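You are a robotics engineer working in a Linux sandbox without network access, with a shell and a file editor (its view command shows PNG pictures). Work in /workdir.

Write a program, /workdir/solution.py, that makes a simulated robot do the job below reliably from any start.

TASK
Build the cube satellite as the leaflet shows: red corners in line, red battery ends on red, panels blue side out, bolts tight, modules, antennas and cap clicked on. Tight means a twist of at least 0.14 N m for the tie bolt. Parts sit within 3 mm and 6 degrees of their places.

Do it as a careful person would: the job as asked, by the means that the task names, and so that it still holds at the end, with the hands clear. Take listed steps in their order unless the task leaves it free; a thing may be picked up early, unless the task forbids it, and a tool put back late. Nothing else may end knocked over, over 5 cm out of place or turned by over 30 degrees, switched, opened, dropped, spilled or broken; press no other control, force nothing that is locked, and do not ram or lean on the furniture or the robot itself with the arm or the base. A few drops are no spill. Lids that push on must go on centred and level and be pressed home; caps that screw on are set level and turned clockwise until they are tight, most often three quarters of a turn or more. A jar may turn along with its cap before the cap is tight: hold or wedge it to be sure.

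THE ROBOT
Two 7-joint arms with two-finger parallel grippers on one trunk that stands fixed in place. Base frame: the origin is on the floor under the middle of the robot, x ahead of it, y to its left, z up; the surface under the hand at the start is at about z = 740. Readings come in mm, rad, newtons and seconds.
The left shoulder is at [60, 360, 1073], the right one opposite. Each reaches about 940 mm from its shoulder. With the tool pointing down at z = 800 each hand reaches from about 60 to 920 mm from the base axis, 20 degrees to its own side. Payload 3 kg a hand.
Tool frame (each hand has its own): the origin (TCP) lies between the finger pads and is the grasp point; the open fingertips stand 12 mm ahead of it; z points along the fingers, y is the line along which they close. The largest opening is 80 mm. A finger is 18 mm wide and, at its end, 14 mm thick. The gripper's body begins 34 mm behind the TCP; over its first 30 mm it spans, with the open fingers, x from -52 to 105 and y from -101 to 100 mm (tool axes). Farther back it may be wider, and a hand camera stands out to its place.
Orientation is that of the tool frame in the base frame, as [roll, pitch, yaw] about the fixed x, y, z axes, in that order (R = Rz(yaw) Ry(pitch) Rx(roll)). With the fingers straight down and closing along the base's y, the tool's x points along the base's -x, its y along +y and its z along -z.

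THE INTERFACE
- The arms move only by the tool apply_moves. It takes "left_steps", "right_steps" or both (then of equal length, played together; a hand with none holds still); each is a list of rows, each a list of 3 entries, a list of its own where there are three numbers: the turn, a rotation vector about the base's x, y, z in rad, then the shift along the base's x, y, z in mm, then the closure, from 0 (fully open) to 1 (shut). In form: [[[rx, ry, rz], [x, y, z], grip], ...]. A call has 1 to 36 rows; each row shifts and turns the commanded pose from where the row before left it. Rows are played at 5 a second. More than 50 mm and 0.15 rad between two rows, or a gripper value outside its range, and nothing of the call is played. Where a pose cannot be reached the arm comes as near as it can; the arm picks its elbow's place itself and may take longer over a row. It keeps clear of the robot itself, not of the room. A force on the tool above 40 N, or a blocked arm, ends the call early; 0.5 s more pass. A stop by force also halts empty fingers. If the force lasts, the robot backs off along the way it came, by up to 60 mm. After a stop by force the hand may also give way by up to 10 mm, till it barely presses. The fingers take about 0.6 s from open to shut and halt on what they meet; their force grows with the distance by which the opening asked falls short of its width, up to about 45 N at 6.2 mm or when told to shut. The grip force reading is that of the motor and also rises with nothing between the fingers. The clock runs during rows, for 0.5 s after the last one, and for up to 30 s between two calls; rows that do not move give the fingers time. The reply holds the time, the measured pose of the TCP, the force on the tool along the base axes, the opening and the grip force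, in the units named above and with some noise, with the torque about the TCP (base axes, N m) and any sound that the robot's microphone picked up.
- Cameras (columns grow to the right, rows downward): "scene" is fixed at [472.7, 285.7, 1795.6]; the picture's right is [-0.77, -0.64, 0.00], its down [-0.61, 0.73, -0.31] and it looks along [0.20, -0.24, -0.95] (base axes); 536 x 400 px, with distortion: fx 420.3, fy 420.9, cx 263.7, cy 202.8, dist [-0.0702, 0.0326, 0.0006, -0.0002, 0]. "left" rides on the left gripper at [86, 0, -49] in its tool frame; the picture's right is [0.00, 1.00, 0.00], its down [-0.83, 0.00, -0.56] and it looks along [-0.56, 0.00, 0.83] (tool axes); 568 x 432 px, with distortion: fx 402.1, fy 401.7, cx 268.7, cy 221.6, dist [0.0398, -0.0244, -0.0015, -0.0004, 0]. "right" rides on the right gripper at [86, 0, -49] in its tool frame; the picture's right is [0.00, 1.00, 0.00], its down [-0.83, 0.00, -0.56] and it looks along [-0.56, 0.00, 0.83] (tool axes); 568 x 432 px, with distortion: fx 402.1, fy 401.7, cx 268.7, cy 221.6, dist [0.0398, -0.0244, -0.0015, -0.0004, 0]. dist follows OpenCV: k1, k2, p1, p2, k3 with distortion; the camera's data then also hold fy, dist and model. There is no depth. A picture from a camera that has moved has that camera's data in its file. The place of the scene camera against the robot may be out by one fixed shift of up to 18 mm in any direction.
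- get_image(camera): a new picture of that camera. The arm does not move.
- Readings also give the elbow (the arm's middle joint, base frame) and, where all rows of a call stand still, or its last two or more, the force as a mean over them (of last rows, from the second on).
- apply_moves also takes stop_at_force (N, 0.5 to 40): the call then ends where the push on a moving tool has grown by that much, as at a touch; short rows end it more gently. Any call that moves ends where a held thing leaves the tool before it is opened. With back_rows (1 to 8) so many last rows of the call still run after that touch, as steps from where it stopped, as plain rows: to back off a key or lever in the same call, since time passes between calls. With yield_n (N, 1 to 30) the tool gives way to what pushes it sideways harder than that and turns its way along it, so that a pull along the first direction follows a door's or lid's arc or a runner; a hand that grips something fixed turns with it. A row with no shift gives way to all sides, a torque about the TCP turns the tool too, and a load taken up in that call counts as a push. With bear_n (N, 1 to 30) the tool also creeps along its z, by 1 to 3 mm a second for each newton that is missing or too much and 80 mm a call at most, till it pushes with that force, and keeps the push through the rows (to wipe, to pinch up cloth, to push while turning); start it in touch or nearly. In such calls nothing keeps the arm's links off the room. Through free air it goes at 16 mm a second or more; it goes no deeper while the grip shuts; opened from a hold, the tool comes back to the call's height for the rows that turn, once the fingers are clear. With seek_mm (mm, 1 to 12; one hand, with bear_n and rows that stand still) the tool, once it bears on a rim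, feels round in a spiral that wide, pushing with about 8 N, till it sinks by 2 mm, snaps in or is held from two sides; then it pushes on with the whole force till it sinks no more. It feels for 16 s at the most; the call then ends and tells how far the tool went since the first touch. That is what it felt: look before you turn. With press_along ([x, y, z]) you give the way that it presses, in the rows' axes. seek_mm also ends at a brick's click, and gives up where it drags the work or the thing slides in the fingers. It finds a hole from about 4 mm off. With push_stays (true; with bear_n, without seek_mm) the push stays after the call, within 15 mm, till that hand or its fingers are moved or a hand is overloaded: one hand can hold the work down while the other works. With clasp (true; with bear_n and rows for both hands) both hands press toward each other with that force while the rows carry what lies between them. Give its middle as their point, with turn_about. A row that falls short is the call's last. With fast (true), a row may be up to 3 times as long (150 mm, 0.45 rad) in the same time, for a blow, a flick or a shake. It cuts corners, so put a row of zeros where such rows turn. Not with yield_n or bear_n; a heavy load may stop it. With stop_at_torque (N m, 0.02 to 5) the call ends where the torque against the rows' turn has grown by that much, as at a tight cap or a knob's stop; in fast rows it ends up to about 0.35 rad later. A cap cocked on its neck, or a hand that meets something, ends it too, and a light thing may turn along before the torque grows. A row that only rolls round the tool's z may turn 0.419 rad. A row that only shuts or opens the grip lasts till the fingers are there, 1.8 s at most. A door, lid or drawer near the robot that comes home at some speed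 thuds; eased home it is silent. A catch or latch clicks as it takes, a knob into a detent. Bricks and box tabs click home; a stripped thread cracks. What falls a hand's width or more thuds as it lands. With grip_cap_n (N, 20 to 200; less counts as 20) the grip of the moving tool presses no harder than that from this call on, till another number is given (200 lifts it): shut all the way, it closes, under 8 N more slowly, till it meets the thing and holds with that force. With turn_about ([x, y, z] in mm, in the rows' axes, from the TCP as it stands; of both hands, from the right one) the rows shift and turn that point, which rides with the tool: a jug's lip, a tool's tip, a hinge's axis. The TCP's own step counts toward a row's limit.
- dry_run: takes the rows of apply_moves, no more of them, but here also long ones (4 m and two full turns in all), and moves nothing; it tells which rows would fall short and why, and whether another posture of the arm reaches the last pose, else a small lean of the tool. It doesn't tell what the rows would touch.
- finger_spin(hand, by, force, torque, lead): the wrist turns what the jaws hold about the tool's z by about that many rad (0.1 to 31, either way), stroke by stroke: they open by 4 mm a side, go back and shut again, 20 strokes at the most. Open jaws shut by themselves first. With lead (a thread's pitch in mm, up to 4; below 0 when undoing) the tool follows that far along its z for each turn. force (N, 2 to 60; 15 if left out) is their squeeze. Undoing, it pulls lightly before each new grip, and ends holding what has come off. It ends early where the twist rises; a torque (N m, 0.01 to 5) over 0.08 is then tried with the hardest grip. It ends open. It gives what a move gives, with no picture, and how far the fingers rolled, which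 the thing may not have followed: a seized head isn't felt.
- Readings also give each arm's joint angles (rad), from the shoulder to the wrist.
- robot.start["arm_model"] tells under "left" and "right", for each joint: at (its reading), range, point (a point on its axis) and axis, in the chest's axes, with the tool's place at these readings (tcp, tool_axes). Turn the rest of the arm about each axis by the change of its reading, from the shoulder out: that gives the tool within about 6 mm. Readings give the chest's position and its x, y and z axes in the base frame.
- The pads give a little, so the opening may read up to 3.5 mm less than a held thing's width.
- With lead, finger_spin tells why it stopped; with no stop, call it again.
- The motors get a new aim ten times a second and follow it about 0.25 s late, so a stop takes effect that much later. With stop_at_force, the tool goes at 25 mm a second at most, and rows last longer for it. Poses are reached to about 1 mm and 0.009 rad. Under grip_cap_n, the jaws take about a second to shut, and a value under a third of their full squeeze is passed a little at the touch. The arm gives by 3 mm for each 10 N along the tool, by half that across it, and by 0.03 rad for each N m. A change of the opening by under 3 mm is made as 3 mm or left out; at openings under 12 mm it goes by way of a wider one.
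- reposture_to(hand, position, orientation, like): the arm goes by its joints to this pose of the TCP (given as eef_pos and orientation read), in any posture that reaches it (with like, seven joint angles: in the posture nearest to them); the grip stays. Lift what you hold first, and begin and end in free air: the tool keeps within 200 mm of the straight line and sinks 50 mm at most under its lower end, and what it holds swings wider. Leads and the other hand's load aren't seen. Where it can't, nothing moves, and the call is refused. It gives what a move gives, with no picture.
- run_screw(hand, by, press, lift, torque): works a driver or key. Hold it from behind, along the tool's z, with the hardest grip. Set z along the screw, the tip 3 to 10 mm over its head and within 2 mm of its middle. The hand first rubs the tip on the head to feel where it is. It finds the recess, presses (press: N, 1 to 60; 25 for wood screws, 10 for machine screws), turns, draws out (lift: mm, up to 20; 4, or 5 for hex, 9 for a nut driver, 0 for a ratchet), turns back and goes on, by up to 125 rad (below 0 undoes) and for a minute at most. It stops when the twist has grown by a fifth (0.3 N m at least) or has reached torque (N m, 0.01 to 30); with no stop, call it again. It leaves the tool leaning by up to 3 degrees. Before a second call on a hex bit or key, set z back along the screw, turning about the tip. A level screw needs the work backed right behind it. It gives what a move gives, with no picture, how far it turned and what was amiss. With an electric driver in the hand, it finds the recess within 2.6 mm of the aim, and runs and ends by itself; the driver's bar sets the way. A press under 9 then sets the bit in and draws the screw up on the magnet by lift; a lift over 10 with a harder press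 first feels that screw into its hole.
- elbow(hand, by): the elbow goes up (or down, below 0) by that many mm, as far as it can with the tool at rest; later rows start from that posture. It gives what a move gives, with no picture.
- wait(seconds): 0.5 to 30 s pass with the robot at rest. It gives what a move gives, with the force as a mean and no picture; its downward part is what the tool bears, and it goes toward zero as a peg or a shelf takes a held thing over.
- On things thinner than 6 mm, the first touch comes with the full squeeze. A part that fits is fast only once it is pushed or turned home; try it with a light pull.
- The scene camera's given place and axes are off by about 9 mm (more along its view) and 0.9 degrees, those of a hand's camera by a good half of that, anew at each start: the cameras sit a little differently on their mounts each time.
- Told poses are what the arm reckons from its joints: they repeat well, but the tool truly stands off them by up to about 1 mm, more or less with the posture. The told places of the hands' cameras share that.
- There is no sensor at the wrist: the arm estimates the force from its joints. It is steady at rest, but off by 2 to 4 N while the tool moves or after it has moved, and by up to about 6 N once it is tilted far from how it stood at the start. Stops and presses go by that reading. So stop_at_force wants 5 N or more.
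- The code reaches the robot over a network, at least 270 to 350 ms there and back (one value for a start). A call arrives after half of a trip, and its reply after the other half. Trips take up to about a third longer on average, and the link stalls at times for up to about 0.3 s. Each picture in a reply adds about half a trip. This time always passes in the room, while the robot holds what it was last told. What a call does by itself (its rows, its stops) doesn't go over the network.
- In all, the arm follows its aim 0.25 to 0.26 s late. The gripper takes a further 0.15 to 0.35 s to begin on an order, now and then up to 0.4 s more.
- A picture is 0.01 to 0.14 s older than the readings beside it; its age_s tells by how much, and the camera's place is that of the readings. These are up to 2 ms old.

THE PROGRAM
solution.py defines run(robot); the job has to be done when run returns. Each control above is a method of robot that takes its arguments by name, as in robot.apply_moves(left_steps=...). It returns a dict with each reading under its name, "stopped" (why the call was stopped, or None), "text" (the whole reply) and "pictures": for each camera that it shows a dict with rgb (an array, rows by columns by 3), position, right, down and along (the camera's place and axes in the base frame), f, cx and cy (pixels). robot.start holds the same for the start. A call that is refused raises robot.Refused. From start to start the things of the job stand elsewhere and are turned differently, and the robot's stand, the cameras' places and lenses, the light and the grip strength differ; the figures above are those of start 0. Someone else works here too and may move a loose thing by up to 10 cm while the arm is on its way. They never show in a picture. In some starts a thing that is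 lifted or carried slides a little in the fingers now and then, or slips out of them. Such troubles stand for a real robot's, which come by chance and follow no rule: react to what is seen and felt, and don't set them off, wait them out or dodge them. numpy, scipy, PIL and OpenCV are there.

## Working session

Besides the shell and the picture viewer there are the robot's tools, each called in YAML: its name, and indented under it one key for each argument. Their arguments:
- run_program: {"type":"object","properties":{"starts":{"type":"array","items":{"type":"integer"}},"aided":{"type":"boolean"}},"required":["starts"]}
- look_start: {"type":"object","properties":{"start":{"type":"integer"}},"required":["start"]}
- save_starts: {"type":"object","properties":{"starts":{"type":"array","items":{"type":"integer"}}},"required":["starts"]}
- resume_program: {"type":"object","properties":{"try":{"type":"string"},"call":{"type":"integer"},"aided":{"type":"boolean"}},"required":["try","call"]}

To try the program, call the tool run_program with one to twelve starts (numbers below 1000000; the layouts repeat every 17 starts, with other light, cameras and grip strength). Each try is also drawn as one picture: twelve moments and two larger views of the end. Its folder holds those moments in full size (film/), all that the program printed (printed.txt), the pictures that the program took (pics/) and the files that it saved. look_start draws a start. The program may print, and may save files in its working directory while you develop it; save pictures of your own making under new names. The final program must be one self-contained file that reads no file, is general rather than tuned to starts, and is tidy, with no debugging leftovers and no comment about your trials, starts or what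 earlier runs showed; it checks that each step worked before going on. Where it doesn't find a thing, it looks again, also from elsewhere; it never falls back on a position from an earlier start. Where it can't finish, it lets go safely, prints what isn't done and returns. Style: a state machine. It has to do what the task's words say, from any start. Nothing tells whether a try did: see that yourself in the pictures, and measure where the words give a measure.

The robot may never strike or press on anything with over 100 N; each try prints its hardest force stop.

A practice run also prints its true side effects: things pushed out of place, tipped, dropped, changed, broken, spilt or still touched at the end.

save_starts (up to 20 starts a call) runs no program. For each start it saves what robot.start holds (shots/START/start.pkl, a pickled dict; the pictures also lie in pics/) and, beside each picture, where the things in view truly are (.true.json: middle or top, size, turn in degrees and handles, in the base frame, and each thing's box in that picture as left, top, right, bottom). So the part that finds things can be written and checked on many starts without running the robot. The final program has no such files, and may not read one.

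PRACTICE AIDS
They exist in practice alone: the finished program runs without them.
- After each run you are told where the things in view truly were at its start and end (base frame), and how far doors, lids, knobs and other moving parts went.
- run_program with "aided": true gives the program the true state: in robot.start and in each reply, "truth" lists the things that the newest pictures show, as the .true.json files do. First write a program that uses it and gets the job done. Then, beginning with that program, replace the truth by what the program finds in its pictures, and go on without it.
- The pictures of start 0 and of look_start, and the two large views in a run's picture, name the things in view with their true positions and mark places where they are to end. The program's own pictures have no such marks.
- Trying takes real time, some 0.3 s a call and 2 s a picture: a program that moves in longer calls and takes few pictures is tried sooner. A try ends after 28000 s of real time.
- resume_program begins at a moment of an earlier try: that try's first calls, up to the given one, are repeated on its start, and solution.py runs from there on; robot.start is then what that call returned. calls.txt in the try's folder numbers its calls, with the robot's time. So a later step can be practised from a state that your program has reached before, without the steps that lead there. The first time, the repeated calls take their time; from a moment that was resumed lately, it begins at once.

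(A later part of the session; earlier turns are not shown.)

```bash
cd /workdir && cat src/c_vision.py && cat dev/hooks.py dev/build.py
```

```text
# ------------------------------------------------------------------ vision

MOUNT = pose((86, 0, -49), np.array([[0, 1, 0], [-0.8269, 0, -0.5624], [-0.5624, 0, 0.8269]]).T)
Fit = namedtuple('Fit', 'pose edges colour count')

# How freely a fit may shift (mm) and turn (rad) a thing along its frame's axes.
STANDING = (20, 20, 0.05, 0.001, 0.001, 0.5)
CLOSE_UP = (20, 20, 1.3, 0.002, 0.002, 0.5)
UNCALIBRATED = (20, 20, 6, 0.015, 0.015, 0.5)
LOOSE = (20, 20, 10, 0.2, 0.2, 0.5)
LEANING = (2, 2, 0.2, 0.05, 0.05, 0.04)
SETTLED = (2, 2, 1.5, 0.03, 0.03, 0.03)
FIXED = (1.2, 1.2, 0.5, 0.002, 0.002, 0.003)
GRIPPED = (0.5, 0.1, 0.5, 0.012, 0.012, 0.01)
SLID = (5, 0.1, 6, 0.012, 0.12, 0.02)
PADS = (2, 2, 2, 0.005, 0.005, 0.005)


def merit(fit):
    return (fit.edges + 0.5 * fit.colour) * min(1, fit.count / 24)


def is_sure(fit, shape):
    return merit(fit) >= shape.sure and fit.edges > 0.55 and fit.count > 0.15 * len(shape.edge)


def confirms(fit, shape, expected):
    """Whether a fit is good enough; less will do where it lies just as expected."""
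    miss = norm(placed(fit.pose, shape.centre) - placed(expected, shape.centre))
    return is_sure(fit, shape) or (merit(fit) > 0.7 and fit.edges > 0.45 and miss < 3.5)


@functools.lru_cache(maxsize=None)
def fingers(gap):
    """Both fingers at this opening, in the tool's frame."""
    steps = ((14, (-5, 12)), (16.4, (-9, -5)), (20, (-15, -9)), (26, (-34, -15)))
    return Body([box(8.75, (side * gap / 2, side * (gap / 2 + thickness)), z)
                 for side in (1, -1) for thickness, z in steps])


def ramp(values, middle, width):
    return np.clip((values - middle) / width + 0.5, 0, 1)


class Picture:
    """A hand camera's picture without distortion and colour cast."""

    def __init__(self, raw, hand, mount, gain, gap=None):
        self.raw, self.mount, self.gap = raw, mount, gap
        self.focal = np.array([raw['f'], raw.get('fy', raw['f'])])
        self.centre = np.array([raw['cx'], raw['cy']])
        self.size = np.array(raw['rgb'].shape[1::-1])
        lens = np.diag([*self.focal, 1])
        lens[:2, 2] = self.centre
        maps = cv2.initUndistortRectifyMap(lens, np.array(raw.get('dist', np.zeros(5)), float), None,
                                           lens, tuple(map(int, self.size)), cv2.CV_32FC1)
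        self.valid = ((maps[0] > 3) & (maps[0] < self.size[0] - 4)
                      & (maps[1] > 3) & (maps[1] < self.size[1] - 4))
        rgb = cv2.remap(np.float32(raw['rgb']), *maps, cv2.INTER_CUBIC, borderMode=cv2.BORDER_REPLICATE)
        rgb = np.maximum(rgb, 0) * np.float32(gain)
        self.rgb = cv2.GaussianBlur(rgb / max(60, float(np.median(rgb[::8, ::8]))), (0, 0), 0.6)
        self.maps = {}
        self.taken_from(hand)

    def taken_from(self, hand):
        self.hand, self.camera = hand, hand @ self.mount
        self.eye, self.axes = self.camera[:3, 3], self.camera[:3, :3]
        self.hiders = [] if self.gap is None else [(fingers(round(self.gap) + 6), hand, 2)]

    def project(self, points):
        local = (points - self.eye) @ self.axes
        depth = np.maximum(local[..., 2:], 1)
        return local[..., :2] / depth * self.focal + self.centre, depth[..., 0]

    def ray(self, pixel):
        return self.axes @ np.append((pixel - self.centre) / self.focal, 1)

    def sample(self, image, pixels):
        """The nearest values of an image, 0 outside the picture."""
        u = np.clip(pixels[..., 0] + 0.5, 0, self.size[0] - 1).astype(int)
        v = np.clip(pixels[..., 1] + 0.5, 0, self.size[1] - 1).astype(int)
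        return image[v, u] * self.valid[v, u]

    def sees(self, points, scene):
        """Which points lie in the picture with nothing of the scene before them."""
        shown = self.sample(self.valid, self.project(points)[0])
        for body, where, grow in self.hiders + [(*s, -0.15) for s in scene]:
            back = inv(where)
            eye, rays = placed(back, self.eye), (points - self.eye) @ where[:3, :3]
            test = shown & (norm(np.cross(unit(rays), body.centre - eye), axis=1) < body.radius + 4)
            if test.any():
                reach = 1 - 0.8 / norm(rays[test], axis=1)
                shown[test] = body.first_hit(eye, rays[test], grow) > reach
        return shown

    def hsv(self):
        return cv2.split(cv2.cvtColor(self.rgb, cv2.COLOR_RGB2HSV))

    def colour(self, name):
        """How much each pixel is of that colour, from 0 to 1."""
        if name not in self.maps:
            hue, saturation, value = self.hsv
            if name == 'dark':
                self.maps[name] = 1 - ramp(value, 0.62, 0.2)
            else:
                middle, width, least = HUES[name]
                least *= 1 - 0.45 * ramp(value, 1.45, 0.5)  # Glare bleaches a colour.
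                self.maps[name] = (ramp(saturation, least, 0.15) * ramp(value, 0.12, 0.08)
                                   * (1 - ramp(abs((hue - middle + 180) % 360 - 180), width, 6)))
        return self.maps[name]

    def flow(self, blur):
        """The smoothed direction of the edges, as the cosine and sine of twice their angle."""
        if blur not in self.maps:
            root = np.sqrt(self.rgb)
            gx, gy = cv2.Sobel(root, -1, 1, 0, scale=1 / 8), cv2.Sobel(root, -1, 0, 1, scale=1 / 8)
            xx, yy, xy = (cv2.transform(m, np.ones((1, 3))) for m in (gx * gx, gy * gy, gx * gy))
            weight = max(1, 0.6 * blur) / (xx + yy + 0.03 ** 2)
            self.maps[blur] = [cv2.GaussianBlur(m * weight, (0, 0), blur) for m in (yy - xx, -2 * xy)]
        return self.maps[blur]

    def patches(self, colour):
        """Middle and area in pixels of each patch of a colour."""
        mask = np.uint8(self.colour(colour) > 0.5)
        if colour == 'dark':
            mask = cv2.morphologyEx(mask, cv2.MORPH_OPEN, np.ones((7, 7), np.uint8))
        else:
            mask = cv2.morphologyEx(mask, cv2.MORPH_CLOSE, np.ones((7, 7), np.uint8))
        _, _, stats, middles = cv2.connectedComponentsWithStats(mask)
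        return list(zip(middles[1:], stats[1:, cv2.CC_STAT_AREA]))


class Edges:
    """The picture's edges that lie across a shape's visible edge points."""

    def __init__(self, picture, shape, where, scene, reach):
        points, along = shape.outline(where, picture.eye)
        shown = picture.sees(points, [(shape, where)] + scene)
        self.points, along = points[shown], along[shown]
        pixels, depth = picture.project(self.points)
        tangent = unit(picture.project(self.points + 0.2 * along)[0] - pixels)
        normal = tangent[:, ::-1] * (-1, 1)
        # Pixels along the normal for each mm that a point moves.
        self.gain = np.c_[normal * picture.focal, -(normal * (pixels - picture.centre)).sum(1)]
        self.gain = self.gain / depth[:, None] @ picture.axes.T
        steps = np.arange(-reach - 1, reach + 1.1, 0.5)
        self.strength = self.offset = np.zeros((len(pixels), len(steps) - 4))
        if not len(pixels):
            return
        profile = 0
        for side in (-1.5, 0, 1.5):
            grid = np.float32((pixels + side * tangent)[:, None] + normal[:, None] * steps[:, None])
            profile += cv2.remap(picture.rgb, grid[..., 0], grid[..., 1], cv2.INTER_CUBIC,
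                                 borderMode=cv2.BORDER_REPLICATE) / 3
        slope = norm(profile[:, 2:] - profile[:, :-2], axis=2)
        before, here, after = slope[:, :-2], slope[:, 1:-1], slope[:, 2:]
        contrast = here / (0.4 + profile[:, 2:-2].mean(2))
        self.strength = np.sqrt(contrast) * ((here > before) & (here >= after) & (contrast > 0.03))
        self.offset = steps[2:-2] + 0.25 * (before - after) / np.minimum(before - 2 * here + after, -1e-9)

    def misses(self, shift, width):
        """Distance to the likeliest edge once the points have shifted, and its weight."""
        miss = self.offset - shift[:, None]
        best = (self.strength / (1 + (miss / width) ** 2)).argmax(1)
        rows = np.arange(len(best))
        miss, strength = miss[rows, best], self.strength[rows, best]
        return miss * (strength > 0), np.minimum(strength / 0.3, 1) / (1 + (miss / width) ** 2) ** 2

    def slopes(self, frame):
        """Pixels for each shift along and turn about the frame's axes."""
        axes = frame[:3, :3]
        return np.c_[self.gain @ axes, np.cross(self.points - frame[:3, 3], self.gain) @ axes]

    def matched(self):
        return ((self.strength > 0) & (abs(self.offset) < 1)).any(1)


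def solve(edges, slopes, so_far, freedom, widths):
    """The step that best lays the points on the edges, held back by freedom."""
    stiffness = 4 / np.square(freedom)
    step = np.zeros(len(freedom))
    for width in widths:
        matrix, vector = np.diag(stiffness), -stiffness * (so_far + step)
        for some, slope in zip(edges, slopes):
            miss, weight = some.misses(slope @ step, width)
            matrix += slope.T * weight @ slope
            vector += slope.T @ (weight * miss)
        step += np.linalg.solve(matrix, vector)
    return step


def judge(pictures, shape, where, scene):
    """How well the edges and the colours of a shape at this pose show in the pictures."""
    matched, shares = [], {}
    points, normals = placed(where, shape.face), shape.normal @ where[:3, :3].T
    for picture in pictures:
        matched.extend(Edges(picture, shape, where, scene, 2).matched())
        shown = (unit(picture.eye - points) * normals).sum(1) > 0.2
        shown[shown] = picture.sees(points[shown], [(shape, where)] + scene)
        pixels = picture.project(points)[0]
        for name in set(shape.face_colour[shown]):
            shares.setdefault(name, []).extend(
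                picture.sample(picture.colour(name), pixels[shown & (shape.face_colour == name)]))
    shares = [np.mean(values) for values in shares.values() if len(values) >= 4]
    return Fit(where, np.mean(matched or [0]), np.mean(shares or [0.5]), len(matched))


def refine(pictures, shape, where, scene, freedom, frame=None, reaches=(7, 4, 2), prior=None):
    """Fits a shape to the edges near a pose. The freedom counts from prior, in frame."""
    prior = where if prior is None else prior
    frame = pose(prior[:3, 3]) if frame is None else frame
    local = inv(frame) @ where @ inv(prior) @ frame
    twist = np.r_[local[:3, 3], turn_of(local[:3, :3])]
    for reach in reaches:
        edges = [Edges(picture, shape, where, scene, reach) for picture in pictures]
        pivot = shifted(frame, frame[:3, :3] @ twist[:3])
        twist += solve(edges, [some.slopes(pivot) for some in edges], twist, freedom,
                       np.geomspace(0.7 * reach, max(0.7, 0.25 * reach), 4))
        where = nudged(prior, twist, frame)
    return judge(pictures, shape, where, scene)


def rough_scores(picture, shape, poses, blur):
    """A quick measure of agreement for many poses at once."""
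    local = np.float32(inv(picture.camera) @ poses)
    axes, origin = local[:, :3, :3].transpose(0, 2, 1), local[:, None, :3, 3]
    eye = -(axes @ origin.transpose(0, 2, 1))[..., 0]

    def facing(points, normals):
        return eye @ normals.T > (points * normals).sum(1)

    def flatten(points):
        return points[..., :2] / np.maximum(points[..., 2:], 1)

    some = np.linspace(0, len(shape.edge) - 1, min(len(shape.edge), 220)).astype(int)
    points, along = np.float32(shape.edge[some]) @ axes + origin, np.float32(shape.along[some]) @ axes
    rounded = shape.side[some] != 0
    points[:, rounded] += shape.side[some][rounded, None] * unit(
        np.cross(along[:, rounded], points[:, rounded]))
    shown = facing(shape.edge[some], shape.flanks[0][some]) | facing(shape.edge[some], shape.flanks[1][some])
    flat = flatten(points)
    du, dv = (along[..., k] - flat[..., k] * along[..., 2] for k in (0, 1))
    cosine, sine = (picture.sample(m, flat * picture.focal + picture.centre) for m in picture.flow(blur))
    agreement = (cosine * (du * du - dv * dv) + sine * 2 * du * dv) / (du * du + dv * dv + 1e-6)
    score = (agreement * shown).sum(1) / (shown.sum(1) + 1)
    names = set(shape.face_colour)
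    for name in names:
        some = np.flatnonzero(shape.face_colour == name)
        some = some[np.linspace(0, len(some) - 1, min(len(some), 50)).astype(int)]
        pixels = flatten(np.float32(shape.face[some]) @ axes + origin) * picture.focal + picture.centre
        shown = facing(shape.face[some], shape.normal[some])
        share = (picture.sample(picture.colour(name), pixels) * shown).sum(1) + 0.5
        score += 0.7 * share / (shown.sum(1) + 1) / len(names)
    return score


def scattered(poses, shape, spread_by, frame, random):
    """Each pose and many at random around it, spread along and about the frame's axes."""
    poses = np.repeat(poses, 40, axis=0)
    twists = random.normal(size=(len(poses), 6)) * spread_by
    twists[::40] = 0
    if frame is None:
        pivots = poses[:, :3, :3] @ shape.centre + poses[:, :3, 3]
    else:
        twists, pivots = twists @ np.kron(np.eye(2), frame[:3, :3].T), frame[:3, 3]
    turns = turn(twists[:, 3:])
    poses[:, :3, :3] = turns @ poses[:, :3, :3]
    poses[:, :3, 3] = (turns @ (poses[:, :3, 3] - pivots)[..., None])[..., 0] + pivots + twists[:, :3]
    return poses


def best_guesses(pictures, shape, poses, spread_by, frame=None):
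    """Scatters poses around the best ones, ever closer, and returns a few different ones."""
    random = np.random.default_rng(0)
    probes = shape.edge[::len(shape.edge) // 8]
    for blur, count, scale in ((5, 12, 1), (5, 8, 0.6), (2, 8, 0.35), (2, 6, 0.2), (1, 3, 0)):
        scores = sum(rough_scores(picture, shape, poses, blur) for picture in pictures)
        marks = probes @ poses[:, :3, :3].transpose(0, 2, 1) + poses[:, None, :3, 3]
        best = []
        while len(best) < count and np.isfinite(scores).any():
            index = scores.argmax()
            best.append(poses[index])
            scores[norm(marks - marks[index], axis=2).mean(1) < 0.02 * blur * shape.radius + 1] = -np.inf
        poses = scattered(best, shape, np.multiply(spread_by, scale), frame, random)
    return best


def track(pictures, shape, where, scene, freedom, frame=None):
    """The best fit of a shape that is known to be near a pose."""
    spread_by = np.minimum(freedom, (4, 4, 4, 0.12, 0.12, 0.08))
    guesses = [where] + best_guesses(pictures, shape, np.array([where] * 6), spread_by, frame)
    return max((refine(pictures, shape, guess, scene, freedom, frame, (4, 2, 2), where)
                for guess in guesses), key=merit)


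def in_fingers(pictures, shape, expected, scene):
    """The pose of a held thing. It may have slid between the pads or, if it is long, swung about their line.

    Both show in the edges that run along that line, so these count most.
    """
    hand = pictures[0].hand
    closing = unit(hand[:3, 1] * (1, 1, 0))
    frame = pose(hand[:3, 3], np.transpose([np.cross(closing, UP), closing, UP]))

    def rated(where, doubt):
        where = refine(pictures, shape, where, scene, GRIPPED, frame, (4, 2, 2)).pose
        edges = [Edges(picture, shape, where, scene, 2) for picture in pictures]
        weights = np.concatenate([some.misses(np.zeros(len(some.points)), 1)[1] for some in edges])
        telling = abs(unit(np.vstack([some.gain for some in edges])) @ closing) < 0.7
        means = [(weights[group].sum() + 8) / (group.sum() + 16) for group in (telling, ~telling)]
        return 0.7 * means[0] + 0.3 * means[1] - doubt, where

    swings = np.arange(-7.5, 8, 1.5) if hand[2, 3] - shape.lowest(expected) > 50 else [0]
    best = 0.3, expected
    for slide in (0, -2, -4, -6, -8, 2):
        if not slide or best[0] < 0.72:
            starts = [(nudged(expected, np.array([0, 0, slide, 0, np.radians(swing), 0]), frame),
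                       0.015 * abs(swing) + 0.15 * bool(slide)) for swing in swings]
            best = max(best, *(rated(*start) for start in starts), key=lambda rating: rating[0])
    if best[0] < 0.55:
        far_off = rated(track(pictures, shape, expected, scene, SLID, frame).pose, 0.2)
        best = max(best, far_off, key=lambda rating: rating[0])
    return best[1]


def search(pictures, shape, rests, scene, freedom=STANDING, levels=(TABLE,)):
    """Fits of a shape to each fitting patch of its key colour, the best first.

    rests are the poses in which it may lie on one of the levels, but for place and yaw.
    """
    fits, tried = [], []
    spread_by = np.minimum(freedom, [0.07 * shape.radius + 1.5] * 2 + [3, 0.15, 0.15, 0.09])
    yaws = np.array([at(yaw=yaw) for yaw in range(0, 360, 10)])
    for picture in pictures:
        for pixel, area in picture.patches(shape.key):
            ray, poses = picture.ray(pixel), []
            for rest, anchor, level in itertools.product(rests, shape.anchors, levels):
                depth = (level + placed(rest, anchor)[2] - picture.eye[2]) / min(ray[2], -1e-3)
                if 40 < depth < 700 and 0.2 < area * depth ** 2 / picture.focal.prod() / shape.area < 3:
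                    spot = picture.eye + depth * ray
                    turned = yaws @ rest
                    turned[:, :3, 3] = spot - turned[:, :3, :3] @ anchor
                    poses.extend(turned)
            if not poses or any(norm(spot - other) < 8 for other in tried):
                continue
            tried.append(spot)
            fit = max((refine(pictures, shape, guess, scene, freedom)
                       for guess in best_guesses(pictures, shape, np.array(poses), spread_by)), key=merit)
            if fit.edges > 0.35:
                fits.append(max(fit, track(pictures, shape, fit.pose, scene, freedom), key=merit))
    return sorted(fits, key=merit, reverse=True)


def calibrate(sightings, jig):
    """The camera's true mount and the jig's pose.

    A sighting is a shape, its pose before the camera, and the hand's pose; None for what rides on the hand.
    """
    def unpack(x):
        return MOUNT @ pose(x[:3], turn(x[3:6] / 500)), jig @ at(*x[6:])

    def misses(x):
        mount, where = unpack(x)
        result = [x / (10, 10, 10, 10, 10, 10, 99, 99, 0.3, 99)]
        for shape, seen, hand in sightings:
            expected = inv(mount) if hand is None else inv(hand @ mount) @ where
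            a, b = placed(seen, shape.marks), placed(expected, shape.marks)
            result.append((unit(a) - unit(b)).ravel() * (1500 if hand is None else 600))
        return np.concatenate(result)

    return unpack(least_squares(misses, np.zeros(10), loss='soft_l1').x)


# ---- development hooks
import pickle, time, traceback, sys
np.set_printoptions(precision=2, suppress=True, linewidth=220)
OUT = open(DEV.get('out', 'out.txt'), 'w'); T00 = time.time(); NOW = dict(t=0, call=0, truth=[], job=None); FITS = []; LOOKS = []
def P(*a): print(*a, file=OUT, flush=True)
def ps(T): return 'None' if T is None else '(%.1f %.1f %.1f y%.1f t%.1f)' % (*T[:3, 3], yaw_of(T), tilt_of(T))
def hs(T): return '(%.1f %.1f %.1f y%.0f l%.0f)' % (*T[:3, 3], np.degrees(np.arctan2(-T[1, 0] - T[0, 1], T[1, 1] - T[0, 0])), (180 - tilt_of(T)) * -np.sign(T[2, 0] * -1 or 1))
def name_of(shape):
    w = NOW['job'].world
    for t in w.things:
        if t.shape is shape: return t.name
        if getattr(t, 'full', None) is shape: return t.name + '+'
class Spy:
    def __init__(s, robot): s.robot, s.start, s.Refused = robot, robot.start, robot.Refused
    def __getattr__(s, name):
        def f(**kw):
            NOW['call'] += 1
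            r = getattr(s.robot, name)(**kw)
            NOW['t'] = r.get('time', NOW['t']) or NOW['t']
            t = r.get('truth')
            if t: NOW['truth'] = t.get('things', []) if isinstance(t, dict) else t
            extra = [l[:150] for l in r['text'].split('\n') if not l.startswith(('left_', 'right_', 'time', 'chest')) and 'joints allow' not in l and l.strip()]
            if name in ('apply_moves', 'finger_spin'):
                h = kw.get('hand') or ('left' if 'left_steps' in kw else 'right')
                T = pose(r[h + '_eef_pos'] + NOW['job'].hands.arms[h == 'right'].bias, Rotation.from_euler('xyz', r[h + '_orientation']).as_matrix())
                P('      #%d %s n%d%s %s gap %.1f gf %.0f F %s' % (NOW['call'], h[0], len(kw.get(h + '_steps', [])), ' f%g' % kw['stop_at_force'] if 'stop_at_force' in kw else '', hs(T), r[h + '_finger_gap'], r[h + '_gripper_force'], np.round(r[h + '_contact_force']).astype(int).tolist()), *extra)
            elif name == 'dry_run' and 'every row' not in r['text']: P('      #%d dry' % NOW['call'], r['text'][:200])
            return r
        return f
_look = Arm.look
def look(s):
    p = _look(s); p.info = dict(call=NOW['call'], side=s.side, hand=p.hand, gain=s.gain, gap=s.gap)
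    LOOKS.append(dict(p.info, camera=p.camera)); P('      #%d look %s %s' % (NOW['call'], s.side[0], hs(p.hand))); return p
Arm.look = look
DEPTH = [0]
def logged(name):
    inner = globals()[name]
    def f(pictures, shape, where, scene, *a, **kw):
        DEPTH[0] += 1; t = time.process_time()
        try: r = inner(pictures, shape, where, scene, *a, **kw)
        finally: DEPTH[0] -= 1
        if not DEPTH[0] and pictures:
            fits = r if name == 'search' else [r]
            if name != 'refine' or DEV.get('refine'):
                for g in fits[:2]: P('    [%d] %s %s %s e%.2f c%.2f n%d%s %.1fs' % (len(FITS), name, name_of(shape), ps(g.pose), g.edges, g.colour, g.count, '' if name == 'search' else ' d%s' % (g.pose[:3, 3] - where[:3, 3]).round(1), time.process_time() - t))
            FITS.append(dict(f=name, pics=[dict(getattr(p, 'info', {}), camera=p.camera) for p in pictures], shape=name_of(shape), where=where, scene=[(name_of(s), T) for s, T in scene], a=a, kw=kw, fits=[tuple(g) for g in fits[:3]]))
        return r
    globals()[name] = f
for _n in ('track', 'search', 'refine'): logged(_n)
_in_fingers = in_fingers
def in_fingers(pictures, shape, expected, scene):
    DEPTH[0] += 1; t = time.process_time(); r = _in_fingers(pictures, shape, expected, scene); DEPTH[0] -= 1
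    g = judge(pictures, shape, r, []); h = pictures[0].hand; c = unit(h[:3, 1] * (1, 1, 0)); fr = pose(h[:3, 3], np.transpose([np.cross(c, UP), c, UP])); L = inv(fr) @ r @ inv(expected) @ fr
    P('    [%d] track %s inhand d%s a%s e%.2f n%d %.1fs' % (len(FITS), name_of(shape), L[:3, 3].round(1), np.degrees(turn_of(L[:3, :3])).round(1), g.edges, g.count, time.process_time() - t))
    FITS.append(dict(f='track', pics=[dict(p.info, camera=p.camera, hand=p.hand) for p in pictures], shape=name_of(shape), where=expected, scene=[], fits=[tuple(g)])); return r
SNAPS = {}; AK = 'mount bias gain parked aim opening shoulder home'.split()
def snapshot(s):
    w = s.world
    return pickle.loads(pickle.dumps(dict(call=NOW['call'], things=[(t.pose, t.last_seen, w.places.index(t.place) if t.place else None, t.fast, t.turned) for t in w.things], todo=[w.places.index(p) for p in s.todo],
                arms=[{k: getattr(a, k) for k in AK} for a in s.hands.arms], arm=s.hands.arms.index(s.hands.arm))))
def restore(s, d):
    w = s.world; w.calibrated = w.surveyed = True; NOW['call'] = d['call']; s.todo = [w.places[i] for i in d['todo']]; s.hands.arm = s.hands.arms[d['arm']]
    for t, (t.pose, t.last_seen, i, t.fast, t.turned) in ((t, v) for t, v in zip(w.things, d['things'])): t.place = None if i is None else w.places[i]
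    for a, v in zip(s.hands.arms, d['arms']): a.__dict__.update(v); a.read(a.robot.start); a.aim = a.pose
    if DEV.get('only'): s.todo = [w.places[i] for i in DEV['only']]
    if DEV.get('rehost'): DEV['rehost'](s)
    s.find_jig = s.choose
_step = Job.step
def step(s, state):
    P('%s t%.0f cpu%.0f rt%.0f tries %g' % (state.__name__.upper(), NOW['t'], time.process_time(), time.time() - T00, s.tries), s.part.name if s.part else '')
    if state == s.tighten and DEV.get('notight'):
        for b in s.loose_bolts: b.fast = True; b.seen_at(shifted(b.pose, 4 * UP))
        return s.choose
    before = s.mishap; nxt = _step(s, state); n = state.__name__
    if s.mishap is not before: P('  !! MISHAP', type(s.mishap).__name__, s.mishap); NOW.setdefault('mishaps', []).append('%s:%s' % (s.part.name if s.part else '', str(s.mishap)[:45]))
    if n == 'calibrate':
        for a in s.hands.arms: P('  mount', a.side, a.mount[:3, 3] - MOUNT[:3, 3], 1000 * turn_of(MOUNT[:3, :3].T @ a.mount[:3, :3]), 'jig', ps(s.world.jig.pose), 'bias', a.bias)
    if n == 'take_stock':
        for t in s.world.things: P('  ', t.name, ps(t.pose))
        if DEV.get('only'):
            s.todo = [p for i, p in enumerate(s.world.places) if i in DEV['only']]
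            if DEV.get('rehost'): DEV['rehost'](s)
    if nxt == s.approach: m = s.move; P('  plan', s.part.name, ps(s.part.pose), m.arm.side, 'cost %.1f' % m.cost, 'w', m.grip.width, 'pick', hs(m.hand), 'put', hs(m.place.above(m.place.release) @ m.spin @ inv(s.part.pose) @ m.hand), 'to', ps(m.place.pose), 'FINAL' if m.place in s.todo else 'RELAY')
    if n in ('pick', 'align') and s.held is not None: P('  held', ps(s.arm.pose @ s.held), 'in hand', (s.held @ np.append(s.part.shape.centre, 1))[:3], 'feeler', s.feeler)
    if n == 'seat': P('  seat ->', getattr(nxt, '__name__', None))
    if n == 'lower' and s.held is not None:
        P('  lowered', 'BLOCKED' if nxt != s.release else 'in', 'h %.1f' % (s.arm.pose[2, 3] - s.hand_at(0)[2, 3]))
        if nxt != s.release: b = NOW.setdefault('blocked', {}); k = s.part.name.split()[0]; b[k] = b.get(k, 0) + 1
    if n in ('check', 'locate', 'tighten') and s.part.pose is not None:
        pl = s.part.place or (s.move.place if s.move else None)
        P('  rests', ps(s.part.pose), *(('vs seat', *[np.round(v, 1) for v in s.part.kind.apart(s.part.pose, pl.pose)]) if pl else ()), 'fast', s.part.fast)
    if n in ('approach', 'align', 'check', 'locate') and s.part.last_seen is not None:
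        c = s.part.last_seen if s.held is None else placed(s.arm.pose @ s.held, s.part.shape.centre)
        l = [t for t in NOW['truth'] if s.part.name.split()[0] in t['name']]
        if l: t = min(l, key=lambda t: norm(t['centre'] - c)); P('  truth', t['centre'], t['yaw'], t['tilt'], 'mine', c.round(1))
    if n in ('choose', 'finish') and DEV.get('save', True): pickle.dump(FITS, open('fits.pkl', 'wb')); pickle.dump(SNAPS, open('snaps.pkl', 'wb'))
    if nxt == s.choose and s.held is None: SNAPS[NOW['call']] = snapshot(s); P('  snap', NOW['call'])
    if DEV.get('after'): nxt = DEV['after'](s, n, nxt)
    return nxt
Job.step = step
def run(robot):
    spy = Spy(robot)
    if 'snap' in DEV:
        spy.start = dict(robot.wait(seconds=0.5), pictures={h: dict(rgb=np.ones((2, 2, 3))) for h in ('left', 'right')}, arm_model={h: dict(point=[[0, 0, 0]]) for h in ('left', 'right')}); spy.start['chest position'] = [0, 0, 0]
    job = NOW['job'] = Job(spy)
    if 'snap' in DEV: restore(job, pickle.loads(DEV['snap'])); NOW['call'] += 1
    try: job.run()
    except Exception: P(traceback.format_exc()); print('CRASH', traceback.format_exc()[-300:])
    if DEV.get('save', True): pickle.dump(FITS, open('fits.pkl', 'wb'))
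    if DEV.get('save', True): pickle.dump(dict(looks=LOOKS, things=[(t.name, t.pose) for t in job.world.things]), open('looks.pkl', 'wb'))
    print('t%.0f rt%.0f' % (NOW['t'], time.time() - T00), 'blocked', NOW.get('blocked'), '| mishaps', dict(__import__('collections').Counter(NOW.get('mishaps', []))))
"""build.py [final | 'DEV dict source' | @file]"""
import glob,sys
src=''.join(open(f).read() for f in sorted(glob.glob('/workdir/src/[a-y]_*.py')))
arg=sys.argv[1] if len(sys.argv)>1 else '{}'
if arg!='final': src+='\n\n'+(open(arg[1:]).read() if arg[0]=='@' else 'DEV = '+arg)+'\n'+open('/workdir/dev/hooks.py').read()
compile(src,'solution.py','exec'); open('/workdir/solution.py','w').write(src); print(len(src.splitlines()),'lines')
```

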